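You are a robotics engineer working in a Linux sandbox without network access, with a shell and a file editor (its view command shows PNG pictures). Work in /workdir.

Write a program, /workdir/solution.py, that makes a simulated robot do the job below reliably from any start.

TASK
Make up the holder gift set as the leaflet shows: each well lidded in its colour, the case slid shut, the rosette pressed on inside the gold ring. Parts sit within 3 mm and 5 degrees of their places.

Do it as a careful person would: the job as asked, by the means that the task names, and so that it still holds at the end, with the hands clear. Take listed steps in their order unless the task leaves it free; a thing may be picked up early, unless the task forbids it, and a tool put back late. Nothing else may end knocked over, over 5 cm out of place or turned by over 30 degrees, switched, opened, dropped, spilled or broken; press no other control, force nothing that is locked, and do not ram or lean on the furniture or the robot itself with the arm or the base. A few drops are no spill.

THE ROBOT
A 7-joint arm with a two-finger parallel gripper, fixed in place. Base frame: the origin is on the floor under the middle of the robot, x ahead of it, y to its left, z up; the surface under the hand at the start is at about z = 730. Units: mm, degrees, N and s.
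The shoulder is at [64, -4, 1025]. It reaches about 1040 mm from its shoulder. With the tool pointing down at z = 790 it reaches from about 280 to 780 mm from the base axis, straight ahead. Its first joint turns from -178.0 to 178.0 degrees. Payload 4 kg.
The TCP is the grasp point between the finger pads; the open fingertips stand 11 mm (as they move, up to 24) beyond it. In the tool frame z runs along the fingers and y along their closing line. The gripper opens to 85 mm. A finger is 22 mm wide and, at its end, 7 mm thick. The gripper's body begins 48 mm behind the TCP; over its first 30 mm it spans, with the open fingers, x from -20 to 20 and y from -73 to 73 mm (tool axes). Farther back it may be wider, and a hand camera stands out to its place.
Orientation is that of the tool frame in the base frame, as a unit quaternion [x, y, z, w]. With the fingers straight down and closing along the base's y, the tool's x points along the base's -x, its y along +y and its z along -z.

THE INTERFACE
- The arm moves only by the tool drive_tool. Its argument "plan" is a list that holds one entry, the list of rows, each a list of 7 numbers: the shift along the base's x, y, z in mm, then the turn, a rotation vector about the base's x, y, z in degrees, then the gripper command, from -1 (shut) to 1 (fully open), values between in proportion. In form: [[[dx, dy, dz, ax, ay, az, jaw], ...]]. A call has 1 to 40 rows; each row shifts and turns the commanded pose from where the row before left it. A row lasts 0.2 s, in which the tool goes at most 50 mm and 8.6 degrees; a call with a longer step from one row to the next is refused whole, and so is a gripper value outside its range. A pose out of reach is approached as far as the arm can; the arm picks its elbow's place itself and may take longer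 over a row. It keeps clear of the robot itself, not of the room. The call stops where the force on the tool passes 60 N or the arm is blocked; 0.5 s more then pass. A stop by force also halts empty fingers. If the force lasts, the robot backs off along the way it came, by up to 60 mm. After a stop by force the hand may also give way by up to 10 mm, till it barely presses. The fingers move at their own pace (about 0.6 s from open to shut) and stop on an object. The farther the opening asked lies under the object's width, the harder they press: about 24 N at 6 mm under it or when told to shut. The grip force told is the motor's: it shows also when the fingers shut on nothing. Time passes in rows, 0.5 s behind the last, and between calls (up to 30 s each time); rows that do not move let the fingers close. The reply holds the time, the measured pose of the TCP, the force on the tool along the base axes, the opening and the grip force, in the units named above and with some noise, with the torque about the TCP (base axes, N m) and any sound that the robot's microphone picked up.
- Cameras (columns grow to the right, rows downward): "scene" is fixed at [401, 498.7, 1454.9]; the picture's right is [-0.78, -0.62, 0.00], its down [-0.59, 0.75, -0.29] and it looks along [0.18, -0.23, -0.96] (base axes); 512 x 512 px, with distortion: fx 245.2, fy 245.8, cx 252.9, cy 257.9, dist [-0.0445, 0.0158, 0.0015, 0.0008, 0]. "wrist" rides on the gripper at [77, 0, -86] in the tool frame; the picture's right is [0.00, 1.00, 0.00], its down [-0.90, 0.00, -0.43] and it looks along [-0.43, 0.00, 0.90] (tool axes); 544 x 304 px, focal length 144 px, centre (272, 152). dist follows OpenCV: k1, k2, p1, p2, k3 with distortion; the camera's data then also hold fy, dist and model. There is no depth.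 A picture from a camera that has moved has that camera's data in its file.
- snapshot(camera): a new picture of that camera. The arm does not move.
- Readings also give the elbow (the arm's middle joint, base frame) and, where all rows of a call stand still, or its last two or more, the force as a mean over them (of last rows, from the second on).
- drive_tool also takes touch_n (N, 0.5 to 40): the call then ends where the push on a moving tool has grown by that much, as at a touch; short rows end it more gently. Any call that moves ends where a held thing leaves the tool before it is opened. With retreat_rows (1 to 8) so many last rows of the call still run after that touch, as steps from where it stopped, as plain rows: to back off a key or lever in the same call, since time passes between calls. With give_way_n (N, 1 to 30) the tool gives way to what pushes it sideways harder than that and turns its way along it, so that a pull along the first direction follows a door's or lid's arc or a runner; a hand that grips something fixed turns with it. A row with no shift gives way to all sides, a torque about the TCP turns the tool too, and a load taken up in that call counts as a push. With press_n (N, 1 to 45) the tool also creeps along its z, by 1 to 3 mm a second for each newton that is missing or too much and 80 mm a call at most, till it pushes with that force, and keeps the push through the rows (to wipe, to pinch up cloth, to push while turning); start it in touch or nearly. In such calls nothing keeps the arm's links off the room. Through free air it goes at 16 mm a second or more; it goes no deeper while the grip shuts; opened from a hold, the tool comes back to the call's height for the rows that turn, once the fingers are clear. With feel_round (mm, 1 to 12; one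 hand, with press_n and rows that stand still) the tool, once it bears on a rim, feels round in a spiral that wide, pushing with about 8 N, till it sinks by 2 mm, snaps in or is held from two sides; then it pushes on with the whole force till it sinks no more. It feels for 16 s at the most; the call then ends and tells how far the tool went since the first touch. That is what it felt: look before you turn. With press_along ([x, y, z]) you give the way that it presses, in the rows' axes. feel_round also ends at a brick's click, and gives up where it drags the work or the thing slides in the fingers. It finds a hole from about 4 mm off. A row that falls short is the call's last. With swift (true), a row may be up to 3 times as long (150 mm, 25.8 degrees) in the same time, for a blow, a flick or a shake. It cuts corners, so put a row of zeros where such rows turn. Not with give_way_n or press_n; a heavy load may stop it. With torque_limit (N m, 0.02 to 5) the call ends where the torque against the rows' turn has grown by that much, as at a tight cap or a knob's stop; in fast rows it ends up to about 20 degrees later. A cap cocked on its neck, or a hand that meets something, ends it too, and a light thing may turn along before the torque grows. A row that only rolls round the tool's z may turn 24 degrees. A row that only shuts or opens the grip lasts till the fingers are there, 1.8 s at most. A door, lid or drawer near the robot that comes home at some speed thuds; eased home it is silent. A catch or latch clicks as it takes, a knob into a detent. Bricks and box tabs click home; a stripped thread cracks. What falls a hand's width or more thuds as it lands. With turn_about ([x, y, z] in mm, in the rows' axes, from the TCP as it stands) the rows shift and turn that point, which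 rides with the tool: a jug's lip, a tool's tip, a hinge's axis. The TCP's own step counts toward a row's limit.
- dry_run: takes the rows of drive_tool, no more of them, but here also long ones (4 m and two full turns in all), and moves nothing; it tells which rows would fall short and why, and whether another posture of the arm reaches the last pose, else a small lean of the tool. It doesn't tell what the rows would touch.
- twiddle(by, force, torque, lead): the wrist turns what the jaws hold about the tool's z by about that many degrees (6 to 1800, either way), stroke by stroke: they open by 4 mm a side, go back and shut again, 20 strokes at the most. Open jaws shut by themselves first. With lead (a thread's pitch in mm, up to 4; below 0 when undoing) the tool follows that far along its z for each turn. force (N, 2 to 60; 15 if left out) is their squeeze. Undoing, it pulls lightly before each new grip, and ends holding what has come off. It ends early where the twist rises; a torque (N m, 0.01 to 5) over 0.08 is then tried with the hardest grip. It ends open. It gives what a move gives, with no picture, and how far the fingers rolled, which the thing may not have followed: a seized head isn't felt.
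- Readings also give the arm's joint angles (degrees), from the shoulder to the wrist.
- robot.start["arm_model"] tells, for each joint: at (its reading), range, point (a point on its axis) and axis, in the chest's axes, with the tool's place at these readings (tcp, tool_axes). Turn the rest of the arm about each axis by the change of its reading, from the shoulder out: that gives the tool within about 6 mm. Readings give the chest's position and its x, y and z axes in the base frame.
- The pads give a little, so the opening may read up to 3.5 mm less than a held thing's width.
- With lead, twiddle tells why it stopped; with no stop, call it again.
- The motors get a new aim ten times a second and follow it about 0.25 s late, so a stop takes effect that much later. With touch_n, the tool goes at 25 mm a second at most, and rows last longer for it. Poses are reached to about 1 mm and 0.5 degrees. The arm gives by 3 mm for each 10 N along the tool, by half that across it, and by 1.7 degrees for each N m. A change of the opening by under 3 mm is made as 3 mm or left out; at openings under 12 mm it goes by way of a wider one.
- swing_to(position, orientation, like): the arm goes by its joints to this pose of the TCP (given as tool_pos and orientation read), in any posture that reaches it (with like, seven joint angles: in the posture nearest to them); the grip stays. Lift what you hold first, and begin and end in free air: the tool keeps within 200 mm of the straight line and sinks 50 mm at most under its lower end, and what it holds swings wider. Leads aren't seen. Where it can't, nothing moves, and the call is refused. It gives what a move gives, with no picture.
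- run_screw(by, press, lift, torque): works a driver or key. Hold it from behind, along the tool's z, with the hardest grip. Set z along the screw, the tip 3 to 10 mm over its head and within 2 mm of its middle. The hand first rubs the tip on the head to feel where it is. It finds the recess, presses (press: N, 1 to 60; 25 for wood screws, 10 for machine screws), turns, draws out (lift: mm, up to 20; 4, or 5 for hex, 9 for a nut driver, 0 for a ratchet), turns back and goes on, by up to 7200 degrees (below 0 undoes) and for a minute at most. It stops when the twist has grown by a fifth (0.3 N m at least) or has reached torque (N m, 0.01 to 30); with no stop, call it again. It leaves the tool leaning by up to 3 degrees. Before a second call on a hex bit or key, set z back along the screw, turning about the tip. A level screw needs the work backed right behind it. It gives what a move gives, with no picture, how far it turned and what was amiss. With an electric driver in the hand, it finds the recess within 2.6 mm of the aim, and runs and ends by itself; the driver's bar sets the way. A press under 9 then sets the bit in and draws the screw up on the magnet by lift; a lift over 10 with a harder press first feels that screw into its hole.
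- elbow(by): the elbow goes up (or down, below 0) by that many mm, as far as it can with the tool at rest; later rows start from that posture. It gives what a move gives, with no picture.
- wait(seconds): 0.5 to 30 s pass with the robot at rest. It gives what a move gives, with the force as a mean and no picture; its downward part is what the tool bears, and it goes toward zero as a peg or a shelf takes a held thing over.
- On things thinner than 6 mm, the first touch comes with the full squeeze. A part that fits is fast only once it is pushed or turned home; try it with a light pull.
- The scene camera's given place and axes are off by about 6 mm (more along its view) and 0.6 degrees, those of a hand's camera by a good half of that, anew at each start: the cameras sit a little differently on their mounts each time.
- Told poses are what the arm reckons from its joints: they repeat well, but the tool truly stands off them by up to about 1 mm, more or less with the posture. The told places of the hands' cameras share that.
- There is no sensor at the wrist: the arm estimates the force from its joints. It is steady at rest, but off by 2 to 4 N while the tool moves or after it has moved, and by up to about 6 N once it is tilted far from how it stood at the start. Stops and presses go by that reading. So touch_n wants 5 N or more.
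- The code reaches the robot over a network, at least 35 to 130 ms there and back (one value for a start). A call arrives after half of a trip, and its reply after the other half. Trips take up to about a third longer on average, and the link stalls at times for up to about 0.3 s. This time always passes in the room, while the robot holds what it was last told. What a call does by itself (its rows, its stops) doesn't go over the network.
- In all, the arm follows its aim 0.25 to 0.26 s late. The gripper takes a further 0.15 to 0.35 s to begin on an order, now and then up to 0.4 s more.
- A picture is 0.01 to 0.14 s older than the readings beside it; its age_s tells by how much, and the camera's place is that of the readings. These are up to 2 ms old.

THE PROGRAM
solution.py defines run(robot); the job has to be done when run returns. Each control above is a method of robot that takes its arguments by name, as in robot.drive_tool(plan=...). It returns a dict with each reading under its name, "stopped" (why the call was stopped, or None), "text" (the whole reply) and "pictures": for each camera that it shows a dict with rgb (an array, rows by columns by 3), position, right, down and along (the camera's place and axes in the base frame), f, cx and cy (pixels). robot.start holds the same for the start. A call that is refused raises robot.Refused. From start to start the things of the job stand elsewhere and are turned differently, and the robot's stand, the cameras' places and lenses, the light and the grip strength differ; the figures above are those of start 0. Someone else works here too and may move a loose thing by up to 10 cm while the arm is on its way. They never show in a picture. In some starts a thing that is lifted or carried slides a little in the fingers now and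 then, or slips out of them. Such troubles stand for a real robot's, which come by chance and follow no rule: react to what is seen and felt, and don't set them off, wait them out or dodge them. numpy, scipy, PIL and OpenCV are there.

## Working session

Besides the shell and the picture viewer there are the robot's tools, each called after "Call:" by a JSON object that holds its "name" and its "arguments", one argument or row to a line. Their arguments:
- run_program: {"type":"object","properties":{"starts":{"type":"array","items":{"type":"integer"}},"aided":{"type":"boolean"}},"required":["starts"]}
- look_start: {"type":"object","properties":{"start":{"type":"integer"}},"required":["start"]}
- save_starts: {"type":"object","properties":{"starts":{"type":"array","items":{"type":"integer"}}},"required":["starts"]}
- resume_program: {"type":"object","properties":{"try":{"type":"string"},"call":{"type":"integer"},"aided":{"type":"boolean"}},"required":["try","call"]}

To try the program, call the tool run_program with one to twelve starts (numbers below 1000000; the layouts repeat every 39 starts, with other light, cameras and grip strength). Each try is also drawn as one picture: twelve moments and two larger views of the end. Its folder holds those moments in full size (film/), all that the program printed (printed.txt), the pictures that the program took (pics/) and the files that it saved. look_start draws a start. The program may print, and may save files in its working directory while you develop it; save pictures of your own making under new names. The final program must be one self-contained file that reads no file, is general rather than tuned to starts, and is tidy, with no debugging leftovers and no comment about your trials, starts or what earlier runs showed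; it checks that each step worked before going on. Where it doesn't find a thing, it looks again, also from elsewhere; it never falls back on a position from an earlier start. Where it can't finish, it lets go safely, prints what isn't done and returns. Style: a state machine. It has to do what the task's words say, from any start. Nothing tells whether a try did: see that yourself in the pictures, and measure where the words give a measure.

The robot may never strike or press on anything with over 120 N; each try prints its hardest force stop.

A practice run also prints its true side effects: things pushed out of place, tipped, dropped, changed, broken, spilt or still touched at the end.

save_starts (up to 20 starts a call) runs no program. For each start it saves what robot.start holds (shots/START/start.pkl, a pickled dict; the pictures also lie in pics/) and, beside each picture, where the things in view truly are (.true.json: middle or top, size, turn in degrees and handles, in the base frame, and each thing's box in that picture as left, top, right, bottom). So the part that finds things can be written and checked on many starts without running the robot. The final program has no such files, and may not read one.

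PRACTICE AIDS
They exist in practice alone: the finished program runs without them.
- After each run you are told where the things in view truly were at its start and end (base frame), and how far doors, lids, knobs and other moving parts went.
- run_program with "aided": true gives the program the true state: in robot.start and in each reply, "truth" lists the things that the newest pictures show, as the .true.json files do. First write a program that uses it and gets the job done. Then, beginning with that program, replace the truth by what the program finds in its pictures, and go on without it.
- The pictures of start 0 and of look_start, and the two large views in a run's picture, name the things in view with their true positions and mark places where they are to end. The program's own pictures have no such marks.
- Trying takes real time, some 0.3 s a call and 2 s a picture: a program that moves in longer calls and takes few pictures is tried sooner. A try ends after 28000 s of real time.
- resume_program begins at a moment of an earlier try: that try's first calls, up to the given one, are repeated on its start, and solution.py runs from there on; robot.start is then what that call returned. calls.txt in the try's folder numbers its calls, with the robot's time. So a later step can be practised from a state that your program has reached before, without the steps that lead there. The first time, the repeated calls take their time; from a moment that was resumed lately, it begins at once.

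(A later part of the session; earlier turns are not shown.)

```bash
cd /workdir && sed -n 430,860p src/h_job.py
```

```text
        return self.seat

    def rest(self):
        """Put the part down on the table, to take it again in a way that suits its place."""
        kind, solids, goals = self.step.kind, self.solids(), self.goals()
        later = sorted(((cost + plan_put(kind, hold, goals, solids)[0], hold) for cost, hold in HANDLES[kind].holds
                        if not leans(hold)), key=lambda option: option[0])[:4]
        _, pose = plan_rest(self.target, self.hold, later, self.bench, solids)
        if pose is None:
            raise GiveUp(f"there is no room to take the {kind.name} anew")
        note("  rest at", self.bench.frame.inverse()(pose.p), pose.yaw - self.bench.frame.yaw)  # DEV
        if kind is COVER:
            self.ferry(pose.shifted(Z * 20))
        else:
            self.travel(within_reach(pose.shifted(Z * 20) @ self.hold))
        self.held(self.look(1))
        self.go(pose.shifted(Z * 10) @ self.hold, step=8, spin=3)
        self.lower(16)
        self.let_go()
        self.bench.loose.append(Thing(kind, pose))
        return self.choose

    # ---- states: blocks and lids

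    def seat(self):
        arm = self.arm
        view = self.look(1)
        part = self.held(view)
        for solid in part.solids:
            view.block_out(solid, 3)
        hand = self.case_shift([view], self.placed()) @ self.goal @ self.hold
        self.ease(hand.shifted(Z * 10))
        for offset in RETRIES:
            arm.shift(hand.p + self.bench.frame.R @ (*offset, 10) - arm.aim.p)
            self.lower(14, 6)
            note("  touch", offset, arm.pose.p - hand.p, arm.force)  # DEV
            self.check_grip()
            if arm.pose.p[2] - hand.p[2] < 3:
                break
        else:
            arm.press(9, 3, feel_round=4)
            note("  FELT", arm.pose.p - hand.p, arm.force)  # DEV
        if self.step.base:
            arm.stir(1.8, 5)
            note("  stirred", arm.pose.p - hand.p, arm.force)  # DEV
        self.let_go()
        return self.inspect

    def verify(self, step):
        """Look from two sides whether the step's part sits in its place.  If so, that is the step's result."""
        place, step.result = self.place_of(step), None
        x = self.bench.frame.inverse()(place.p)[0]
        self.arm.set_jaws(60)
        views = [self.look_from(x + side, 20, 215) for side in (-40, 40)]
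        shift = self.case_shift(views, self.placed())
        blockers = self.bench.case.solids + self.placed()
        part = refine(Thing(step.kind, shift @ place), views, (3, 3, 3, 4, 4, 3 if step.kind.period else 0), (5, 4, 3, 2, 2), blockers)
        part.pose = shift.inverse() @ part.pose
        off = place.inverse() @ part.pose
        note("  result", part.score, off.p, turn_of(off.R), *truth(part))  # DEV
        if part.score > 0.55 and np.abs(off.p).max() < 3 and np.abs(turn_of(off.R)).max() < 4.5:
            step.result = part
        else:
            self.mishaps.append(place.p)
        return step.result

    def inspect(self):
        return self.choose if self.verify(self.step) else self.examine

    def review(self):
        """Before the case is shut: check anew the lids near which something has fallen, and where the case stands."""
        for step in self.steps:
            if step.kind in LIDS.values() and any(gap(spot, step.result.pose.p) < 90 for spot in self.mishaps) and not self.verify(step):
                self.step = step
                return self.examine
        case = self.bench.case
        seen = self.case_shift([self.look_from(x, 20, 215) for x in (-60, 60)], self.placed()) @ case.pose
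        if gap(seen.p, case.pose.p) > 1.5:
            case.pose = seen.levelled(TABLE)
        return self.survey

    # ---- states: fallen blocks and lids

    def find_stray(self, spot):
        """Look from all sides for a part of the kind in hand that lies near the spot, but not plainly on the table."""
        bench, kind = self.bench, self.step.kind
        self.arm.set_jaws(FULL_OPENING)
        views = [self.look_at(spot + bench.frame.R @ (x, y, 0), 235, pitch)
                 for x, y, pitch in ((0, -120, 35), (-100, 0, 10), (0, 80, 0), (100, 0, 10), (0, 0, 15))]
        bench.update(views[-1], spot, 230, self.wanted())
        known = [bench.case, Thing(FITTINGS, bench.case.pose), Thing(FELT_INSERT, bench.case.pose), *bench.leaflets, *bench.loose]
        self.target = find_fallen(views, kind, spot, bench, known + [step.result for step in self.steps if step.result])
        note("  stray", kind.name, self.target.score, bench.frame.inverse()(self.target.pose.p), self.target.pose.tilt, *truth(self.target))  # DEV
        return self.target.score > 0.05

    def examine(self):
        """Unless every part of the kind is known to stand ready, look closely where the last mishap was."""
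        kind = self.step.kind
        ready = sum(thing.kind is kind for thing in self.bench.loose)
        needed = sum(step.kind is kind and not step.result for step in self.steps)
        return self.rescue if ready < needed and self.find_stray(self.mishaps[-1]) else self.choose

    def rescue(self):
        """Take a fallen part however it can be got at."""
        self.step.attempt()
        plan = plan_rescue(self.target, self.solids() + [TABLE_TOP] + Thing(FELT_INSERT, self.bench.case.pose).solids, self.tried)
        if plan is None:
            raise GiveUp(f"a fallen {self.step.kind.name} lies where the fingers can't get at it")
        self.handle, self.hold = plan
        hand = self.target.pose @ self.hold
        note("  rescue", self.handle.width, "slope", 180 - hand.tilt, self.bench.frame.R.T @ hand.R[:, 2] * 10, "roll", roll_of(hand), self.hold.p)  # DEV
        self.arm.set_jaws(self.handle.gape)
        self.travel(within_reach(hand @ Pose(Z * -70)), HIGH_TRAVEL)
        if self.take(60):
            self.tried = []
            return self.lay
        self.tried.append(hand)
        self.mishaps.append(self.target.pose.p)
        return self.examine

    def uncock(self):
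        """A lid that hangs askew in a well may be wedged there, and would lift the block: turn it upright first."""
        lid, disc = self.target.pose, Z * PLUG
        wells = [self.place_of(step)(disc) for step in self.steps if step.kind in LIDS.values()]
        if self.step.kind is not BLOCK and 12 < lid.tilt < 55 and min(np.linalg.norm(lid(disc) - well) for well in wells) < 9:
            axis = np.cross(lid.R[:, 2], Z)
            hand = Pose(lid(disc), turn(axis / np.linalg.norm(axis) * lid.tilt) @ lid.R) @ Pose(-disc) @ self.hold
            if crowding(hand, self.handle.width, self.bench.solids()) + strain(hand) < np.inf:
                self.arm.move(hand, spin=2, about=self.hold.inverse()(disc), touch_n=15)
                note("  uncocked", turn_of(self.arm.pose.R @ hand.R.T), self.arm.force)  # DEV

    def lay(self):
        """Lay the part on the open table, turned as far toward upright as the wrist allows."""
        arm = self.arm
        hand = plan_laying(self.target, self.hold, self.handle, self.bench, self.solids())
        if hand is None:
            raise GiveUp(f"there is no room to lay a fallen {self.step.kind.name} down")
        self.uncock()
        note("  lay", self.bench.frame.inverse()(hand.p), "slope", 180 - hand.tilt, "tilt", (hand @ self.hold.inverse()).tilt)  # DEV
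        arm.shift(Z * 25, 5, touch_n=20)
        self.travel(within_reach(hand.shifted(Z * 12)), HIGH_TRAVEL)
        self.lower(14)
        self.laden = False
        arm.grip(self.handle.release)
        self.go(within_reach(arm.aim @ Pose(Z * -35)), step=7)
        self.mishaps.append(hand.p)
        arm.set_jaws(FULL_OPENING)
        self.bench.update(self.look_at(hand.p, 260), hand.p, 200, self.wanted())
        note("  lies", *truth(Thing(self.step.kind, hand)))  # DEV
        return self.examine

    # ---- states: the cover

    def draw_cover(self):
        """Lift the cover; if it leans on the case, draw it away first.  It squares up to leaning pads, and then hangs low."""
        arm, case = self.arm, self.bench.case.pose
        front = self.target.pose([(COVER_ENDS[0], y, 0) for y in (-60, 0, 60)])
        if self.bench.bulk[0].distance(front).min() < 3:
            arm.shift(Z * 4)
            arm.shift(case.R[:, 0] * (CASE_SIZE[0] + 15 - case.inverse()(front)[:, 0].min()), 4, touch_n=15)
        self.rise(max(FERRY - self.target.pose.p[2], 25) + 180 * abs(self.hold.R[2, 1]))

    def insert(self):
        """Feed the cover's front edge into the grooves; if it meets wood, try again a little to the side."""
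        arm, case = self.arm, self.bench.case.pose
        front = np.array([COVER_ENDS[0], 0, 0])
        self.held(self.look(1))
        for side, up in ((0, 0), (0, 1.8), (0, -1.8), (2, 0), (-2, 0), (2, 1.8), (-2, 1.8), (2, -1.8), (-2, -1.8), (0, 3.6), (0, -3.6)):
            goal = case @ Pose((0, side, up)) @ MOUTH
            self.go(goal @ self.hold, step=8, spin=2)
            for _ in range(3):
                miss = goal(front) - self.held(self.look(1)).pose(front)
                note("  front", case.R.T @ miss)  # DEV
                if np.abs((case.R.T @ miss)[1:]).max() < 0.7:
                    break
                arm.shift(miss)
            entered = arm.shift(case.R @ (X * -24), 1.5, touch_n=6)
            note("  entered", entered, arm.force)  # DEV
            self.check_grip()
            if entered:
                return self.slide
            arm.shift(case.R @ (X * 10), 4)
        raise GiveUp("the cover doesn't go into its grooves")

    def slide(self):
        """Run the cover in until the grooves carry it."""
        arm, case = self.arm, self.bench.case.pose
        lip = np.array([LIP[0], 0, 0])
        for _ in range(4):
            at = case.inverse()(self.held(self.look(1)).pose(lip))
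            note("  lip", at, arm.force)  # DEV
            arm.shift(case.R @ (0, np.clip(-at[1], -2, 2), np.clip(SHUT.p[2] + 0.5 - at[2], -3, 3)), 1)
            through = arm.shift(case.R @ (X * (LIP[0] + 100 - at[0])), 4, touch_n=10)
            self.check_grip()
            if through:
                break
        self.laden = False
        arm.grip(HANDLES[COVER].release)
        arm.shift(Z * 2)
        return self.shut

    def shut(self):
        """With the jaws open around the lip, push the cover home."""
        arm, case = self.arm, self.bench.case.pose
        way = case.inverse()((arm.pose @ self.hold.inverse()).p)[0]
        if arm.shift(case.R @ (X * -way), 5, touch_n=10):
            arm.shift(case.R @ (X * -14), 1.5, touch_n=10)
        note("  home", case.inverse()((arm.pose @ self.hold.inverse()).p), arm.force)  # DEV
        arm.shift(case.R @ (X * 5))
        self.rise(30)
        return self.check_top

    def reach_lip(self):
        """Bring the open jaws down around the lip of a cover that isn't quite home."""
        self.step.attempt()
        home = self.bench.case.pose @ SHUT
        _, self.hold = plan_take(self.target, self.bench.solids(self.target), lambda hold: strain(home @ hold) + DETOUR * leans(hold))
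        if self.hold is None:
            raise GiveUp("the cover's lip is out of reach")
        hand = self.target.pose.shifted(Z * 2) @ self.hold
        self.arm.set_jaws(HANDLES[COVER].release)
        self.travel(within_reach(hand @ Pose(Z * -36)))
        return self.shut if self.arm.move(hand, step=6, touch_n=7) else self.check_top

    def check_top(self):
        """Look from above whether the cover is home and, at the last step, whether the rosette is in the ring."""
        case, sliding = self.bench.case, self.steps[-2]
        self.arm.set_jaws(60)
        view = self.look_from(0, 0, 210)
        home = self.case_shift([view], Thing(COVER, case.pose @ SHUT).solids) @ case.pose @ SHUT
        cover = match_fretwork(view, Thing(COVER, home @ Pose(X * 60)), 70)
        cover = match_fretwork(view, refine(cover, [view], (4, 1, 1, 0.3, 0.3, 0.5), (4, 3, 2, 2), case.solids), 0)
        off = home.inverse() @ cover.pose
        note("  result", cover.score, off.p, turn_of(off.R), *truth(cover))  # DEV
        sliding.result = None
        if cover.score < 0.4 or np.abs(off.p[1:]).max() > 3:
            return self.choose
        self.bench.loose = [thing for thing in self.bench.loose if thing.kind is not COVER]
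        if off.p[0] > 1:
            self.target = cover
            return self.reach_lip
        sliding.result = cover
        return self.choose if self.step is sliding else self.judge_rosette(view)

    # ---- states: the rosette

    def herd(self):
        """Push the rosette one stretch nearer to the table's edge, or go on to take it there."""
        arm, bench = self.arm, self.bench
        arm.set_jaws(60)
        view = self.look_at(self.target.pose.p, 190)
        if self.sight_target(view) > 30:
            return self.choose
        along, inset, _ = bench.edge.inverse()(self.target.pose.p)
        if inset < 130:
            edge = refine(Thing(EDGE, bench.edge @ Pose(X * along)), [view], (0, 5, 0, 0, 0, 1), (5, 4, 3, 2), self.target.solids)
            note("  edge", edge.score, *describe(bench.edge @ Pose(X * along), bench.edge @ Pose(X * along), edge.pose))  # DEV
            bench.edge = edge.pose if edge.score > 0.5 else bench.edge
            along, inset, _ = bench.edge.inverse()(self.target.pose.p)
        note("  inset", inset)  # DEV
        if inset < INSET + 3:
            self.target.pose = bench.edge @ flat(along, inset + 2, 0)       # the outer pad is to touch first
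            self.hold = self.plan(self.target)[1]
            if self.hold:
                return self.pinch
        stuck = self.pushed_from is not None and gap(self.pushed_from, self.target.pose.p) < 2
        self.pushed_from = self.target.pose.p
        hands = plan_herding(self.target, bench, bench.solids(self.target), stuck)
        if hands is None:
            raise GiveUp("the rosette can't be brought to the table's edge")
        self.shove(*hands)
        return self.choose

    def shove(self, start, end):
        """Push the target along with the parted fingertips.  False if something was in the way."""
        arm = self.arm
        way = (end.p - start.p) / gap(end.p, start.p)
        note("  push", self.bench.frame.R.T @ (end.p - start.p), "tip", 180 - start.tilt)  # DEV
        arm.set_jaws(FORK)
        self.travel(within_reach(start.shifted(Z * 32)), start.p[2] + 75)
        through = arm.move(start, step=5, touch_n=5)
        if through:
            through = arm.shift(end.p - arm.aim.p, min(6, gap(end.p, start.p) / 6), touch_n=PUSH_FORCE)
            note("  pushed", self.bench.frame.R.T @ (arm.pose.p - end.p), self.bench.frame.R.T @ arm.force)  # DEV
            self.target.pose = flat(*(arm.pose(Z * fingertip(FORK)) + way * FORK_LEAD)[:2], self.target.pose.p[2])
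            arm.shift(way * -5)
        self.rise(30)
        return through

    def bite(self):
        """Shut the jaws on the rosette.  It is easily crushed, so each bite goes only a little deeper than the last."""
        arm, width = self.arm, self.handle.width
        for asked in np.arange(width + 5, width - 3, -0.15):
            arm.grip(asked + 3.2)
            arm.grip(asked)
            note("  squeeze", float(asked), arm.opening, arm.squeeze)  # DEV
            if arm.squeeze > 0.3 and arm.mean_squeeze() > 0.75:
                return True
        return False

    def clings(self):
        """Draw the fingers up and apart, and look whether the sticky rosette has come along with one of them."""
        cover = self.step.base.result
        self.rise(22)
        self.arm.grip(72)
        spot = rosette_on_cover(self.look(), cover)
        note("  clings?", spot, *ring_truth())  # DEV
        return spot is None or gap(cover.pose(spot), self.target.pose.p) > 8

    def pinch(self):
        """Take the overhanging rosette."""
        arm, handle = self.arm, self.handle
        hand = self.target.pose @ self.hold
        arm.set_jaws(handle.gape)
        self.travel(hand @ Pose(Z * -36), TABLE + 90)
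        self.ease(hand @ Pose(Z * -30))
        if arm.move(hand, step=4, touch_n=5) and self.bite():
            self.hold = self.target.pose.inverse() @ arm.pose
            self.bench.forget(self.target)
            self.laden = True
            return self.stick
        arm.grip(handle.gape)
        self.go(hand @ Pose(Z * -40), step=8)
        return self.choose

    def stick(self):
        """Bring the rosette over the ring, and let it go as its rim meets the cover."""
        arm, cover = self.arm, self.step.base.result
        self.rise(14)
        self.go(arm.aim.shifted(self.bench.frame.R[:, 1] * 50), step=15)
        _, goal = plan_put(ROSETTE, self.hold, self.goals(), self.bench.solids())
        self.travel(goal.shifted(Z * 20) @ self.hold, TABLE + 115)
        view = self.look(1)
        blockers = self.bench.case.solids + Thing(ROSETTE, view.hand @ self.hold.inverse()).solids
        seen = refine(cover, [view], (2, 2, 0.7, 0.3, 0.3, 0.4), (3, 2, 2), blockers)
        note("  over", seen.score, *describe(cover.pose, cover.pose, seen.pose), *truth(Thing(ROSETTE, view.hand @ self.hold.inverse())))  # DEV
        hand = (goal @ self.hold).shifted((seen.pose.p - cover.pose.p) * (1, 1, 0) * (seen.score > 0.4))
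        self.ease(hand.shifted(Z * 4))
        arm.move(hand, step=1.5, touch_n=5)
        note("  touch", arm.pose.p - hand.p, arm.force)  # DEV
        self.target, self.laden, self.pressed = Thing(ROSETTE, cover.pose), False, False
        return self.release

    def release(self):
        """Open the jaws.  While the rim sticks to a pad, work it off: roll it along the pad, bite anew and rub."""
        arm, hand = self.arm, self.arm.aim
        arm.grip(self.handle.release)
        for _ in range(8):
            if not self.clings():
                break
            arm.grip(self.handle.release)
            arm.move(hand, hand @ Pose(X * 8), hand, step=4, touch_n=7)
            self.bite()
            self.lower(4, 5)
            arm.grip(self.handle.release)
            arm.move(arm.aim @ Pose(X * 4), arm.aim, step=2)
        return self.check_top

    def judge_rosette(self, view):
        """The state that the rosette's place on the cover calls for."""
        cover = self.step.base.result
        spot = rosette_on_cover(view, cover)
        if spot is None:
            return self.choose
        self.target = Thing(ROSETTE, cover.pose @ Pose(spot))
        miss = np.linalg.norm(spot)
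        note("  ring", spot, self.pressed, *truth(self.target), *ring_truth())  # DEV
        if miss > (2.6 if self.pressed else 2.1) and self.nudges < MAX_TRIES:
            return self.nudge
        if not self.pressed:
            return self.press
        if miss > 3:
            raise GiveUp("the rosette is off the ring's middle")
        self.step.result = self.target
        return self.choose

    def nudge(self):
        """Centre the rosette.  Only a long stroke gets it loose: so first across the cover, which can't slide that way, then back."""
        arm, ring = self.arm, self.step.base.result.pose
        x, y, _ = ring.inverse()(self.target.pose.p)
        self.nudges += 1
        self.pressed = False
        arm.set_jaws(CAGE)
        way = ring([(x, y, 0), (x, np.copysign(11, -y), 0), (0, 0, 0)])
        for start, end in zip(way, way[1:]):
            hands = plan_sweep(start, end, self.bench.solids())
            if hands is None:
                raise GiveUp("the rosette lies where it can't be pushed into the ring")
            self.travel(hands[0].shifted(Z * 26), hands[0].p[2] + 26)
            through = arm.move(hands[0], step=5, touch_n=5) and arm.shift(hands[1].p - arm.aim.p, 4, touch_n=PUSH_FORCE)
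            note("  swept", through, ring.R.T @ (arm.pose.p - hands[1].p), ring.R.T @ arm.force, *ring_truth())  # DEV
            if through:
                arm.move(hands[2])
            self.rise(26)
            if not through:
                break
        return self.check_top

    def press(self):
        """Press the rosette on.  If it comes up with a fingertip, dab it down until it stays, and press anew."""
        arm = self.arm
        axes = arm.pose.R
        top = Pose(self.target.pose(Z * ROSETTE_SIZE[1]) + Z * 11 * abs(axes[2, 0]) - axes[:, 2] * fingertip(0), axes)
        self.step.attempt()
        arm.set_jaws(0)
        self.travel(top.shifted(Z * 15), TABLE + 125)
        for force, rows in [(PRESS_FORCE, 20)] + [(8, 6)] * 10:
            self.ease(top.shifted(Z * 3))
            arm.press(force, rows)
            note("  pressed", arm.pose.p - top.p, arm.force)  # DEV
            self.pressed = arm.force[2] > 0.7 * PRESS_FORCE
            if not self.clings():
                break
            arm.grip(0)
        return self.check_top

    def finish(self):
        """Leave nothing in the fingers, and the hand well above the table."""
        if self.laden:
            self.arm.shift(Z * (TABLE - self.arm.pose.p[2]), 5, touch_n=6)
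            self.let_go()
        self.rise(max(0, TABLE + 220 - self.arm.pose.p[2]))


def run(robot):
    Job(robot).run()
```

```bash
cd /workdir && cat src/g_plan.py
```

```text
# ---------------------------------------------------------------- grips

class Handle:
    """How a kind of thing is taken: the openings to use, and the hand's possible poses in the thing's frame."""

    def __init__(self, width, gape, release):
        self.width, self.gape, self.release = width, gape, release
        self.holds = []

    def add(self, spot, yaw, pitch, lean=0, cost=0.0):
        """The middle between the fingertips comes over `spot`, and their lowest corner to its height."""
        axes = hand_axes(yaw, pitch, lean)
        rise = 11 * abs(axes[2, 0]) + (self.width / 2 + 7.5) * abs(axes[2, 1])
        hold = Pose(np.add(spot, Z * rise) - axes[:, 2] * fingertip(self.width), axes)
        self.holds.append((cost + abs(pitch) + 4 * abs(lean), hold))


def make_handles():
    block, lid, cover, rosette = Handle(45, 62, 52), Handle(14, 30, 24), Handle(11.6, 26, 24), Handle(37, 52, 48)
    for pitch in range(0, 41, 5):
        for yaw in range(0, 360, 15):
            lid.add(turn(Z * yaw)[:, 0] * pitch / 4.5 + Z * 12.5, yaw, pitch)
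        for yaw in (0, 180):
            block.add(Z * (21 - pitch / 6), yaw, pitch)
            for lean in (-20, -10, 10, 20):
                block.add(Z * (16 - abs(lean) / 2), yaw, pitch, lean)
        for side, back in itertools.product((-1, 1), (0, 15, 30)):
            spot = np.array([(LIP[0] + COVER_ENDS[1]) / 2, -side * back, 1.5])
            cover.add(spot, side * 90, pitch, cost=back / 2)
            for lean in (10, 15, 20, 25, 30) if pitch <= 10 else ():
                cover.add(spot + (3, 0, -lean / 10), side * 90, pitch, -side * lean, cost=back / 2)

    # The rosette's flanks slope too much to be pinched.  So the hand leans, with one pad flat on a flank and
    # the other reaching down past the opposite rim, which has to overhang the table's edge.
    for yaw, side in ((0, 1), (180, -1)):
        axes = hand_axes(yaw, 0, side * 18)
        reach = (0, -side * rosette.width / 2, 4.5 - fingertip(rosette.width))
        rosette.holds.append((0.0, Pose(-Y * ROSETTE_SIZE[0] + axes @ reach, axes)))
    return {BLOCK: block, COVER: cover, ROSETTE: rosette, **dict.fromkeys(LIDS.values(), lid)}


def make_web_handle():
    """A block can also be taken by the web between its wells, with a finger in each."""
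    web = Handle(9.5, 35, 30)
    for yaw, pitch in itertools.product((-90, 90), range(0, 21, 5)):
        web.add(turn(Z * yaw)[:, 0] * pitch / 10 + Z * 20, yaw, pitch)
    return web


HANDLES, WEB = make_handles(), make_web_handle()
FORK, FORK_LEAD = 12.0, 30.0       # the opening with which the rosette is pushed, and how far ahead of the TCP it then lies
CAGE, CAGE_PLAY = 48.0, 6.6        # the opening around the rosette on the cover, and the room between it and a pad
INSET = 10.5                       # of the rosette's middle from the table's edge, when it is taken


def leans(hold):
    """Whether the pads stand askew to the faces that they press."""
    return abs(hold.R[2, 1]) > 0.1


@functools.lru_cache(maxsize=None)
def hand_points(opening, spacing):
    return np.concatenate([link.lattice(spacing) for link in fingers(opening)] + [part.lattice(2.1 * spacing) for part in HAND_BODY])


def strain(hand):
    """A cost for how awkward a pose is for the arm."""
    length, roll = stretch(hand), abs(roll_of(hand))
    if not FOLD < length < REACH or roll > MAX_ROLL or hand.R[:2, 2] @ (hand.p - SHOULDER)[:2] < -0.5 * gap(hand.p, SHOULDER):
        return np.inf
    return 0.08 * roll + 0.5 * max(length - (REACH - 20), 0) + max(FOLD + 30 - length, 0)


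def crowding(hand, opening, solids, spacing=14):
    """A cost for how near the hand comes to the solids."""
    points = hand(hand_points(opening, spacing))
    gaps = np.array([solid.distance(points).min() for solid in solids
                     if solid.distance(hand.p[None])[0] < 200] + [np.inf])
    return np.inf if gaps.min() < 0 else 0.6 * (np.maximum(10 - gaps, 0) ** 2).sum()


def cheapest(options, extra):
    """Of (cost, value) pairs, the one with the lowest cost + extra(value); extra is never negative."""
    best = (np.inf, None)
    for cost, value in sorted(options, key=lambda option: option[0]):
        if cost >= best[0]:
            break
        best = min(best, (cost + extra(value), value), key=lambda option: option[0])
    return best


def plan_put(kind, hold, goals, solids):
    """(cost, goal): the best of the goal poses for a thing that is held so."""
    return cheapest([(strain(goal @ hold) + strain(goal.shifted(Z * 25) @ hold), goal) for goal in goals],
                    lambda goal: crowding(goal @ hold, HANDLES[kind].release, solids))


def access(hand, handle, solids):
    """A cost for how narrow the last part of the way to a grip is."""
    return sum(crowding(hand @ Pose(Z * -back), handle.gape, solids) for back in (0, 20))


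def plan_take(thing, solids, onward=lambda hold: 0.0, handle=None):
    """(cost, hold): the best way to take the thing; onward(hold) is the cost of what is to follow."""
    def extra(hold):
        cost = access(thing.pose @ hold, handle, solids)
        return cost + onward(hold) if cost < np.inf else cost

    handle = handle or HANDLES[thing.kind]
    return cheapest([(cost + strain(thing.pose @ hold), hold) for cost, hold in handle.holds], extra)


def plan_rest(part, hold, later_holds, bench, solids):
    """(cost, pose): where on the bare table to put a held part down, so that one of the later holds can take it."""
    kind = part.kind
    footprint = np.concatenate([solid.lattice(25) for solid in kind.solids])
    options = []
    for x, y, yaw in itertools.product(range(-350, 351, 50), range(-230, 101, 30), range(0, 360, 30)):
        pose = bench.frame @ flat(x, y, -footprint[:, 2].min(), yaw)
        room = bench.room(pose(footprint)).min()
        if room > 8:
            cost = strain(pose @ hold) + 0.03 * gap(pose.p, part.pose.p) + max(30 - room, 0)
            options += [(cost + more + strain(pose @ later), (pose, later)) for more, later in later_holds]
    cost, best = cheapest(options, lambda option: sum(access(option[0] @ grip, HANDLES[kind], solids) for grip in (hold, option[1])))
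    return cost, best and best[0]


def pinches(kind):
    """Where the jaws can get a block or a lid between them: width, point, closing line, a line square to that, variations.

    A variation tells how far the fingertips stand beside the point, how far beyond it, and how much askew.
    """
    if kind is BLOCK:
        return [(width, np.array([x, 0, BLOCK_SIZE[2] / 2]) + side * reach, line, side, [(0, 3, askew) for askew in (0, -9, 9)])
                for width, line, other, reach in ((2 * BLOCK_SIZE[1], Y, Z, 4), (BLOCK_SIZE[2], Z, Y, 11))
                for x in (-32, -16, 0, 16, 32) for side in (other, -other)]
    by_faces = (DISC + 0.5, Z * DISC / 2, Z, X, [(0, -10, askew) for askew in (0, -10, 10, -20, 20)])
    return [by_faces] + [(width, Z * z, turn(Z * yaw) @ Y, Z, list(itertools.product((-5, 0, 5), depths, [0])))
                         for width, z, depths in ((14.0, 19.0, (3, 7)), (42.0, 8.0, (-3, 3, 7))) for yaw in range(0, 180, 10)]


TILTS = [(pitch, lean) for pitch in range(-50, 51, 5) for lean in range(-50, 51, 5) if np.hypot(pitch, lean) < 52]
UPWARD = np.array([hand_axes(0, *tilt)[2] for tilt in TILTS])       # the vertical, in the frame of a hand so tilted


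def plan_tipping(kind, hold, handle):
    """(cost, pose): the hand's tilt and height over the table at which a part so held, when let go, is most nearly upright."""
    part = hold.inverse()
    lowest = (part(SKINS[kind].point + SKINS[kind].middle) @ UPWARD.T).min(0)
    fall = np.maximum(lowest + 3 - (hand_points(handle.release, 60) @ UPWARD.T).min(0), 0)
    tilt = np.degrees(np.arccos(np.clip(UPWARD @ part.R[:, 2], -1, 1)))
    costs = tilt + 100 * np.clip((tilt - 35) / 15, 0, 1) + 3 * fall + 0.4 * np.hypot(*np.transpose(TILTS))
    best = costs.argmin()
    return costs[best], Pose(Z * (fall - lowest)[best], hand_axes(0, *TILTS[best]))


def plan_rescue(thing, solids, tried):
    """(handle, hold): how to take a part that lies in any attitude, but not with one of the hand poses tried before."""
    options = []
    for width, point, line, square, variations in pinches(thing.kind):
        handle = Handle(width, width + 14, width + 10)
        for way, swing in itertools.product((line, -line), range(0, 360, 10)):
            approach = Pose(point, turn(way * swing) @ np.c_[np.cross(way, square), way, square])
            for across, depth, askew in variations if thing.pose.R[2] @ approach.R[:, 2] < -0.4 else ():
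                hold = approach @ Pose((across, 0, depth), turn(X * askew)) @ Pose(Z * -fingertip(width))
                slope = 180 - (thing.pose @ hold).tilt
                cost = strain(thing.pose @ hold) + 0.4 * slope + 3 * abs(askew) + abs(across) + 1.5 * (8 - depth) + 0.5 * abs(point[0])
                if slope < 52 and cost < np.inf:
                    options.append((cost + plan_tipping(thing.kind, hold, handle)[0], (handle, hold)))

    def narrowness(option):
        handle, hand = option[0], thing.pose @ option[1]
        cost = sum(crowding(hand, opening, solids, 8) / 2 for opening in (handle.gape, handle.width))
        cost += crowding(option[1], handle.gape, thing.kind.solids, 8) / 4
        cost += 200 * sum(np.linalg.norm(turn_of(hand.R @ other.R.T)) + np.linalg.norm(hand.p - other.p) < 25 for other in tried)
        return cost if cost == np.inf else cost + sum(crowding(hand @ Pose(Z * -back), handle.gape, solids, 8) for back in (20, 45, 70)) / 3

    return cheapest(options, narrowness)[1]


def plan_laying(part, hold, handle, bench, solids):
    """The hand's pose for laying a fallen part down on the open table, or None."""
    tipped = plan_tipping(part.kind, hold, handle)[1]
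    footprint = (tipped @ hold.inverse())(SKINS[part.kind].hull + SKINS[part.kind].middle)
    options = []
    for x, y, yaw in itertools.product(range(-330, 241, 30), range(-200, 61, 20), range(0, 360, 30)):
        spot = bench.frame @ flat(x, y, 0, yaw)
        room = bench.room(spot(footprint)).min()
        if room > 5:
            cost = strain(spot @ tipped) + 0.03 * gap(spot.p, part.pose.p) + 0.2 * abs(y + 140) + max(45 - room, 0)
            facing = (spot @ tipped @ hold.inverse()).R[:, 2] @ bench.frame.R[:, 1]       # a later grip comes from its top
            options.append((cost + 40 * max(facing, 0), spot))

    def narrowness(spot):
        near = min(solid.distance(spot(footprint)).min() for solid in solids)
        return 2 * max(30 - near, 0) + sum(crowding(spot @ tipped @ Pose(Z * -back), handle.release, solids) for back in (0, 25))

    spot = cheapest(options, narrowness)[1]
    return spot and spot @ tipped


def plan_shove(start, end, solids, run_up=16):
    """(cost, (from, to)): hand poses with which the parted fingertips push the rosette from start to end."""
    way = (end - start) / gap(end, start)
    options = []
    for back, pitch, lean in itertools.product((0, 180), range(-45, 46, 5), (-8, 0, 8)):
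        axes = hand_axes(heading(way) + back, pitch, lean)
        rise = 2.5 + 11 * abs(axes[2, 0]) + (FORK / 2 + 7.5) * abs(axes[2, 1])
        hands = [Pose(spot - way * lead + Z * rise - axes[:, 2] * fingertip(FORK), axes)
                 for spot, lead in ((start, FORK_LEAD + run_up + abs(pitch) / 4), (end, FORK_LEAD))]
        options.append((abs(pitch) + 4 * abs(lean) + sum(map(strain, hands)), hands))
    return cheapest(options, lambda hands: sum(crowding(hands[0].shifted(share * (hands[1].p - hands[0].p)), FORK, solids)
                                               for share in np.linspace(0, 1, 5)))


def plan_sweep(start, end, solids):
    """Hand poses with which one pad of the jaws, open around the rosette, pushes it from start to end; or None."""
    way = (end - start) / gap(end, start)
    options = []
    for side, pitch in itertools.product((-90, 90), range(-30, 31, 5)):
        axes = hand_axes(heading(way) + side, pitch)
        tips = Z * (2.5 + 11 * abs(axes[2, 0])) - axes[:, 2] * fingertip(CAGE)
        hands = [Pose(spot + tips, axes) for spot in (start, end + way * CAGE_PLAY, end)]
        options.append((2 * abs(pitch) + sum(map(strain, hands)), hands))
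    return cheapest(options, lambda hands: sum(crowding(hand, CAGE, solids) for hand in hands) / 10)[1]


def plan_haul(thing, bench, solids, blocked):
    """Hand poses for a push that brings a part which can't be taken to where it can, or else nearer.

    The directions in `blocked` have been tried in vain.
    """
    points = np.concatenate([solid.lattice(8) for solid in thing.solids])
    middle = (points.min(0) + points.max(0)) / 2
    options = []
    for angle, length in itertools.product(range(0, 360, 30), (40, 80, 120)):
        way = turn(Z * (thing.pose.yaw + angle)) @ X
        moved = Thing(thing.kind, thing.pose.shifted(way * length))
        track = np.concatenate([points + way * far for far in range(20, length + 1, 40)])
        if min(solid.distance(track).min() for solid in solids) > 0 and bench.edge.inverse()(moved.pose.p)[1] > 60:
            ahead, aside = ((points - middle) @ np.c_[way, np.cross(Z, way)]).T
            rear = ahead[np.abs(aside) < 14].min()
            height = max(points[(np.abs(aside) < 14) & (ahead < rear + 15), 2].min(), TABLE)
            start = np.r_[middle[:2], height] + way * (rear + FORK_LEAD - 11)
            farness = min(stretch(moved.pose @ hold) for _, hold in HANDLES[thing.kind].holds)
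            cost = length / 4 + 0.1 * gap(moved.pose.p, bench.frame(Y * -130)) + min(plan_take(moved, solids)[0], farness)
            cost += 100 * sum(way @ other > 0.93 for other in blocked)
            options.append((cost, (start, start + way * length, solids, 26)))
    cost, push = cheapest(options, lambda push: plan_shove(*push)[0])
    return plan_shove(*push)[1] if cost < np.inf else None


def plan_herding(rosette, bench, solids, stuck):
    """Hand poses for the next push on the best way to a spot on the table's edge where the rosette can be taken.

    A rosette that sticks to the table is not forced toward the edge, over which it might jump.
    """
    def toll(a, b):
        points = np.linspace(a, b, 2 + int(gap(a, b) / 10))[1:]
        walls = np.min([solid.distance(points + Z * 6) for solid in solids], axis=0)
        room = np.where(np.linalg.norm(points - start, axis=1) < 50, walls, np.minimum(bench.room(points), walls))
        return 0.0 if gap(a, b) < 1 else 60 + gap(a, b) + 3 * np.maximum(45 - room, 0).sum() + 1000 * (walls < 22).sum()

    start = rosette.pose.p
    x, y, _ = bench.edge.inverse()(start)
    bends = [start] + [start + turn(Z * angle) @ (X * length) for angle in range(0, 360, 30) for length in (70, 150)]
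    bends = [(toll(start, bend), bend) for bend in bends if bend is start or bench.edge.inverse()(bend)[1] > 40]
    routes = []
    for along in x + np.arange(-360, 361, 40):
        spot = bench.edge @ flat(along, INSET, 0)
        grip = plan_take(Thing(ROSETTE, spot), solids)[0] + 20 * max(60 - bench.room(spot(Y * 20)), 0)
        if along == x and y > INSET and not (stuck and y < 60):
            routes.append((grip + toll(start, spot.p), spot.p))
        gate = spot(Y * 45)
        if gap(gate, start) > 20:
            routes += [(grip + cost + toll(bend, gate) + toll(gate, spot.p), gate if bend is start else bend) for cost, bend in bends]

    for cost, end in sorted(routes, key=lambda route: route[0])[:60]:
        if gap(start, end) > 240:
            end = start + (end - start) * 180 / gap(start, end)
        hands = plan_shove(start, end, solids)[1]
        if cost < np.inf and hands:
            return hands
    return None


def camera_over(spot, yaw, pitch=0.0):
    """A hand pose that has the camera at the spot, tipped further if the arm is too short."""
    while True:
        axes = hand_axes(yaw, pitch)
        hand = Pose(spot - axes @ CAMERA.p, axes)
        if stretch(hand) < REACH or pitch > 40:
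            return within_reach(hand)
        pitch += 3


# ---------------------------------------------------------------- the table

class Bench:
    """What is known of the table.  Its frame lies under the case, with y away from the robot."""

    CELL, SPAN = 5.0, 600.0

    def __init__(self, case):
        self.case = case
        self.frame = case.pose if abs(wrap(case.pose.yaw + 90 - bearing(case.pose.p))) < 90 else case.turned(180).pose
        self.loose, self.leaflets = [], []
        self.edge = self.clearance = None
        self.ever_bare = False

    @property
    def bulk(self):
        return [CASE_BULK.placed(self.case.pose)]

    @property
    def sill(self):
        """The outer edge of the case's open end, on which a fallen cover may lean."""
        return self.case.pose @ Pose((CASE_SIZE[0], 0, SILL))

    def solids(self, but=None):
        things = [self.case, *self.leaflets, *self.loose]
        return [STOPS.placed(self.case.pose)] + [solid for thing in things if thing is not but for solid in thing.solids]

    def chart(self, views):
        """Note the leaflets, the front edge and the bare table that the views show."""
        free = False
        for view in views:
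            self.leaflets = distinct(self.leaflets + find_leaflets(view, self.frame, self.bulk), 300)
            image, clear, steps = view.plan(self.frame, self.SPAN, self.CELL, self.bulk)
            free = free | clear & bare(image)
        edge = np.median([self.frame.inverse()(find_edge(view, self.frame).p)[1] for view in views])
        self.edge = self.frame @ Pose(Y * edge)
        free = cv2.medianBlur(free.astype(np.uint8), 3)
        self.ever_bare |= free > 0
        free[steps < edge + 10] = 1
        self.clearance = self.CELL * cv2.distanceTransform(free, cv2.DIST_L2, 3)

    def lookup(self, chart, points):
        cells = ((self.frame.inverse()(points)[..., :2] + self.SPAN) / self.CELL).round().astype(int)
        columns, rows = np.clip(cells, 0, len(chart) - 1).T
        return chart[rows, columns]

    def room(self, points):
        """How far it is from the points to anything that stands on the table; nothing for points off the table."""
        return self.lookup(self.clearance, points) * (self.edge.inverse()(points)[..., 1] > 10)

    def update(self, view, centre, radius, kinds):
        """Replace what is remembered of these kinds around a spot by what the view shows."""
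        found = [thing for finder in dict.fromkeys(FINDERS[kind] for kind in kinds)
                 for thing in finder(view, table_at(centre), radius, self.bulk)]
        covers = [thing for thing in found if thing.kind is COVER]
        if COVER in kinds and not (covers and covers[0].pose.tilt < 8):
            planes = [old.pose @ Pose(Z * -COVER.rest) for old in self.loose if old.kind is COVER]
            planes += [self.sill @ Pose(R=turn(Y * slope)) @ Pose((90, 0, -6)) for slope in (0, 8, 16, 23)]
            covers += [cover for plane in planes if gap(plane.p, centre) < radius + 120 for cover in find_covers(view, plane, 70, self.bulk)]
            found = [thing for thing in found if thing.kind is not COVER] + distinct(covers, np.inf)
        found = distinct([thing for thing in found if abs(self.frame.inverse()(thing.pose.p)[0]) < self.SPAN - 40], 28)

        def outdated(old):
            if any(gap(old.pose.p, new.pose.p) < 28 or old.kind is new.kind is COVER for new in found):
                return True
            in_view = view.sees(old.pose(old.kind.face.point), self.bulk).mean() > 0.9
            return old.kind in kinds and gap(old.pose.p, centre) < radius - 10 and in_view

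        self.loose = [thing for thing in self.loose if not outdated(thing)] + found
        return found

    def forget(self, thing):
        self.loose = [other for other in self.loose if other is not thing]
```

```bash
cd /workdir && ls runs | tail -16 && cat ends.py && ls runs/117_start9027 && cat runs/117_start9027/notes.txt | sed -n '1,30p' | cut -c1-220
```

```text
115_start9018
115_start9041
115_start9043
116_start9019
116_start9020
116_start9023
116_start9027
116_start9030
116_start9032
116_start9035
116_start9042
116_start9044
116_start9045
116_start9046
116_start9047
117_start9027
"""ends.py RUN: per try, the open case before it is shut and the last picture."""
import sys, glob, json, cv2, numpy as np
rows=[]
for d in sorted(glob.glob(f'runs/{sys.argv[1]}_*')):
    js=sorted(glob.glob(d+'/pics/*_wrist.json'))
    meta=[json.load(open(j)) for j in js]
    z=np.array([m['position'][2] for m in meta])
    high=[k for k in range(len(js)) if z[k]>1085]
    # last survey -> the picture before it is the review picture
    cand=[k for k in range(1,len(js)) if z[k]>1085 and abs(z[k-1]-945)<6]
    k=cand[-1]-1
    a=cv2.imread(js[k][:-4]+'png')[15:175,130:400]
    b=cv2.imread(js[-1][:-4]+'png')[20:150,190:355]
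    a=cv2.resize(a,(405,240),interpolation=cv2.INTER_CUBIC); b=cv2.resize(b,(305,240),interpolation=cv2.INTER_CUBIC)
    t=np.hstack([a,b]); cv2.putText(t,d.split('start')[1]+' '+open(d+'/printed.txt').read()[:60].replace('\n','|'),(4,16),0,0.55,(255,255,255),2)
    rows.append(t)
if len(rows)%2: rows.append(rows[0]*0)
cv2.imwrite('ends.png',np.vstack([np.hstack(rows[i:i+2]) for i in range(0,len(rows),2)]))
calls.txt
film
film.png
log.pkl
notes.txt
pics
printed.txt
solution.py
states.pkl
[0] == find_case
[3] == calibrate
[11] case [630.98, 319.82, 730.0] -44.89 0.66 [-5.579, 1.124, -3.588, -0.169, 0.101, 0.013] ERR [ 0.1 -0.1  0.5] yaw 0.1 tilt 0
[11] == survey
[17] edge -276.00 [('green lid', 49.0, -110.0), ('red lid', 133.0, -153.0), ('cover', 277.0, -104.0), ('red lid', 9.0, -208.0), ('yellow lid', -216.0, -179.0), ('yellow lid', -190.0, 6.0), ('block', -299.0, 8.0), ('block
[17] == choose
[17] == approach
[18] block in pocket 1 cost 24.42 tip 0.00 lean 0.00 roll 19.86
[19]   seen block 1.00 [-298.8    7.3    0. ] ERR [ 0.5 -1.1  0.3] yaw -0.1 tilt 0
[19] == grasp
[21]   down [-0.3  0.1 -1.2] [-0.5 -0.3 -0.9]
[22]   grip 44.80 19.30 [ 0.2  0.6 -1. ]
[22] == carry
[23]    STOP stopped in row 6: the held thing left the tool; the commanded pose is now the measured one
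[23] == recover
[23]   LOST at [-298.7    7.4   25.7]
[27]   lies ERR [-3.7 -5.3 26. ] yaw 2.9 tilt 0
[27] == examine
[37]   stray block 0.02 [-166.8 -202.6   50.4] 38.72 ERR [-36.6  19.6  47.1] yaw -5.9 tilt 0
[37] == choose
[37] == approach
[38] block in pocket 1 cost 24.23 tip 0.00 lean 0.00 roll 17.66
[39]   seen block 1.00 [-294.3   11.5    0. ] ERR [ 0.6 -1.3  0.3] yaw 0.1 tilt 0
[39] == grasp
[41]   down [-0.5  0.2 -0.7] [-0.3 -0.4  0.6]
[42]   grip 44.80 19.90 [-0.3 -0.4  0.5]
[42] == carry
[44]   held block 0.91 2 [ 0.3 -0.3 -0.5] [-0.2 -0.2 -0.3] 44.80 ERR [-0.1 -1.  -0.4] yaw 0.3 tilt 0
[45] == seat
[46]   held block 0.88 2 [ 0.4 -0.1 -0.8] [0.3 0.3 0.2] 44.80 ERR [ 0.4 -0.8  1.1] yaw -0.3 tilt 5
```

```bash
cd /workdir && tail -42 runs/117_start9027/notes.txt | cut -c1-200; cat src/b_geom.py src/c_arm.py
```

```text
[532]   squeeze 40.35 40.00 0.00
[534]   squeeze 40.20 40.00 0.00
[536]   squeeze 40.05 40.00 0.10
[538]   squeeze 39.90 40.00 0.10
[540]   squeeze 39.75 40.00 0.10
[542]   squeeze 39.60 40.00 0.00
[544]   squeeze 39.45 40.00 0.20
[546]   squeeze 39.30 39.00 0.10
[548]   squeeze 39.15 39.00 0.00
[550]   squeeze 39.00 39.00 0.00
[552]   squeeze 38.85 39.00 0.10
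[554]   squeeze 38.70 39.00 0.00
[556]   squeeze 38.55 39.00 0.00
[558]   squeeze 38.40 39.00 0.10
[560]   squeeze 38.25 38.40 0.60
[565]   squeeze 38.10 38.40 0.00
[567]   squeeze 37.95 38.40 0.10
[569]   squeeze 37.80 38.10 0.80
[574]   squeeze 37.65 38.40 0.30
[576]   squeeze 37.50 38.10 1.70
[585]   density 0.57
[585]   clings? [-17.5 -23.    0. ] TRUE [ -4.6 -16.3]
[589]   squeeze 42.00 42.20 0.30
[591]   squeeze 41.85 41.90 0.60
[596]   squeeze 41.70 41.90 1.00
[601]   squeeze 41.55 42.20 1.00
[610]   density 0.53
[610]   clings? [ -6.5 -28.    0. ] TRUE [ -6.7 -28.3]
[614]   squeeze 42.00 42.20 1.20
[623]   density 0.52
[623]   clings? [ -6.5 -28.    0. ] TRUE [ -6. -29.]
[627]   squeeze 42.00 41.90 0.60
[636]   density 0.53
[636]   clings? [ -6.5 -28.    0. ] TRUE [ -6.7 -28.3]
[640]   squeeze 42.00 42.20 1.30
[646] == check_top
[648]   case 0.52 [-0.5 -0.  -0.1] [ 0.  0. -0.]
[648]   result 0.78 [-0.6 -0.   0.1] [ 0.1 -0.1 -0.1] ERR [-0.6 -1.6 -0.3] yaw 0.0 tilt 0
[648]   density 0.61
[648]   ring [ -6.  -28.5   0. ] False ERR [ 0.1 -0.4  0.6] yaw -13.0 tilt 0 TRUE [ -6.7 -29.7]
[648] == nudge
[648] == finish

# ---------------------------------------------------------------- geometry

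def wrap(angle, period=360.0):
    return (angle + period / 2) % period - period / 2


def turn(vector):
    return Rotation.from_rotvec(np.asarray(vector, float), degrees=True).as_matrix()


def turn_of(matrix):
    return Rotation.from_matrix(matrix).as_rotvec(degrees=True)


def heading(vector):
    return float(np.degrees(np.arctan2(vector[1], vector[0])))


def bearing(point):
    """Direction of a point as seen from the shoulder."""
    return heading(point - SHOULDER)


def gap(a, b):
    """Level distance between two points."""
    return float(np.linalg.norm((a - b)[:2]))


class Pose:
    """A rigid placement: position p and axes R."""

    def __init__(self, p=(0, 0, 0), R=np.eye(3)):
        self.p = np.array(p, float)
        self.R = np.array(R, float)

    def __matmul__(self, other):
        return Pose(self(other.p), self.R @ other.R)

    def __call__(self, points):
        return np.asarray(points, float) @ self.R.T + self.p

    def inverse(self):
        return Pose(-self.p @ self.R, self.R.T)

    def shifted(self, shift):
        return Pose(self.p + shift, self.R)

    def nudged(self, step):
        """Shifted by step[:3] and turned by step[3:], both in the pose's own axes."""
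        return self @ Pose(step[:3], turn(step[3:6]))

    @property
    def yaw(self):
        return heading(self.R[:, 0])

    @property
    def tilt(self):
        return float(np.degrees(np.arccos(np.clip(self.R[2, 2], -1, 1))))

    def levelled(self, z=None):
        return flat(self.p[0], self.p[1], self.p[2] if z is None else z, self.yaw)


def flat(x, y, z, yaw=0.0):
    return Pose((x, y, z), turn(Z * yaw))


def table_at(point):
    return flat(point[0], point[1], TABLE)


CAMERA = Pose((77.0, 0.0, -87.7), turn(Y * -25.5) @ turn(Z * 90))     # in the tool frame


def hand_axes(yaw, pitch=0.0, lean=0.0):
    """Fingers down, camera on the side `yaw`; pitch tips the fingers that way, lean tips them along the jaws."""
    return turn(Z * yaw) @ turn(Y * -pitch) @ turn(X * (180 + lean))


def stretch(hand):
    """Distance of the wrist centre from the shoulder."""
    return float(np.linalg.norm(hand(Z * -WRIST_TO_TCP) - SHOULDER))


def roll_of(hand):
    return wrap(hand.yaw - bearing(hand.p))


def within_reach(hand):
    """The pose, moved level toward the shoulder or away from it as far as the arm demands."""
    arm = hand(Z * -WRIST_TO_TCP) - SHOULDER
    level = np.hypot(arm[0], arm[1])
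    limits = np.sqrt(np.maximum(np.square([FOLD - 4, REACH + 4]) - arm[2] ** 2, 0))
    return hand.shifted((np.clip(level, *limits) / level - 1) * arm * (1, 1, 0))


# ---------------------------------------------------------------- arm

class Arm:
    """Moves the hand.  `pose` is where it last read; `aim` is the commanded pose, from which rows count."""

    def __init__(self, robot):
        self.robot = robot
        self.jaw = 1.0
        self.note(robot.start)

    def note(self, reply):
        self.aim = self.pose = Pose(reply["tool_pos"], Rotation.from_quat(reply["orientation"]).as_matrix())
        self.opening, self.squeeze = reply["gripper_width"], reply["grasp_force"]
        self.force = np.array(reply["wrist_force"])
        self.joints = reply["joint angles"]
        self.flipped = abs(self.joints[4]) > FLIPPED
        self.cramped = "would meet the robot's body" in reply["text"]
        return not reply["stopped"]

    def drive(self, rows, **options):
        """Rows of shift and turn.  False if the arm was stopped."""
        aim = self.aim
        for row in rows:
            aim = Pose(aim.p + row[:3], turn(row[3:]) @ aim.R)
        done = self.note(self.robot.drive_tool(plan=[[[*map(float, row), self.jaw] for row in rows]], **options))
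        miss = aim.inverse() @ self.pose
        if done and "press_n" not in options and np.linalg.norm(miss.p) < 2.5:
            self.aim = aim.nudged(0.3 * np.r_[miss.p, turn_of(miss.R)])
        return done

    def follow(self, poses, **options):
        """One row to each pose.  False if the arm was stopped or fell short."""
        for first in range(0, len(poses), 40):
            batch = poses[first:first + 40]
            rows = [[*(b.p - a.p), *turn_of(b.R @ a.R.T)] for a, b in zip([self.aim] + batch, batch)]
            if not self.drive(rows, **options):
                return False
            miss = self.pose.inverse() @ batch[-1]
            if np.linalg.norm(miss.p) > 9 or np.linalg.norm(turn_of(miss.R)) > 4:
                return False
        return True

    @staticmethod
    def path(start, goal, step, spin, about):
        """Poses from start to goal, along which the point `about` of the tool frame goes straight.

        The hand rolls the way that its last joint allows, and a level load stays level.
        """
        yaws = [bearing(pose.p) + roll_of(pose) for pose in (start, goal)]
        first, last = (turn(Z * -pose.yaw) @ pose.R for pose in (start, goal))
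        tipping = turn_of(last @ first.T)
        inner = min(INNER_RADIUS, gap(start.p, SHOULDER), gap(goal.p, SHOULDER)) if gap(start.p, goal.p) > 250 else 0

        def at(share):
            axes = turn(Z * np.interp(share, (0, 1), yaws)) @ turn(share * tipping) @ first
            p = start(about) + share * (goal(about) - start(about)) - axes @ about
            p[:2] = SHOULDER[:2] + (p - SHOULDER)[:2] * max(1, inner / gap(p, SHOULDER))
            return within_reach(Pose(p, axes))

        shares = np.linspace(0, 1, 21)
        poses = [at(share) for share in shares]
        effort = np.cumsum([0] + [max(np.linalg.norm(b.p - a.p) / step, np.linalg.norm(turn_of(b.R @ a.R.T)) / spin, 1e-6)
                                  for a, b in zip(poses, poses[1:])])
        count = int(np.ceil(effort[-1]))
        levels = np.cumsum([0.35] + [1] * count + [0.35] if count > 2 else [1] * count)
        return [at(share) for share in np.interp(levels / levels[-1] * effort[-1], effort, shares)]

    def move(self, *goals, step=36.0, spin=7.0, about=np.zeros(3), **options):
        poses, start = [], self.aim
        for goal in goals:
            poses += self.path(start, goal, step, spin, about)
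            start = goal
        return self.follow(poses, **options)

    def shift(self, vector, step=20.0, **options):
        """A straight move without any turn."""
        count = int(np.clip(np.ceil(np.linalg.norm(vector) / step), 1, 40))
        return self.drive([[*np.divide(vector, count), 0, 0, 0]] * count, **options)

    def set_jaws(self, opening):
        """The opening that the next rows ask for."""
        self.jaw = float(np.clip(2 * opening / FULL_OPENING - 1, -1, 1))

    def grip(self, opening):
        self.set_jaws(opening)
        return self.drive(np.zeros((4, 6)))

    def mean_squeeze(self, count=4):
        readings = [self.squeeze] + [self.robot.wait(seconds=0.5)["grasp_force"] for _ in range(count - 1)]
        return float(np.mean(readings))

    def press(self, force, rows, **options):
        """Push straight down with a steady force."""
        return self.drive(np.zeros((rows, 6)), press_n=force, press_along=[0, 0, -1], **options)

    def stir(self, radius, force):
        """Push down lightly while going round a small circle."""
        spots = [np.zeros(3)] + [turn(Z * angle) @ (X * radius) for angle in range(0, 361, 45)] + [np.zeros(3)] * 2
        return self.drive([[*step, 0, 0, 0] for step in np.diff(spots, axis=0)], press_n=force, press_along=[0, 0, -1])

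    def unwind(self, goal, side=0):
        """Go to a pose with the elbow up and tipped to a side (-1 to 1), and the wrist unflipped.  False if there is no way."""
        posture = [bearing(goal.p) + 15 * side, 25.0, 30.0 * side, 85.0, 0.0, 70.0, roll_of(goal)]
        try:
            return self.note(self.robot.swing_to(position=goal.p.tolist(), like=posture,
                                                 orientation=Rotation.from_matrix(goal.R).as_quat().tolist()))
        except self.robot.Refused:
            return False
```

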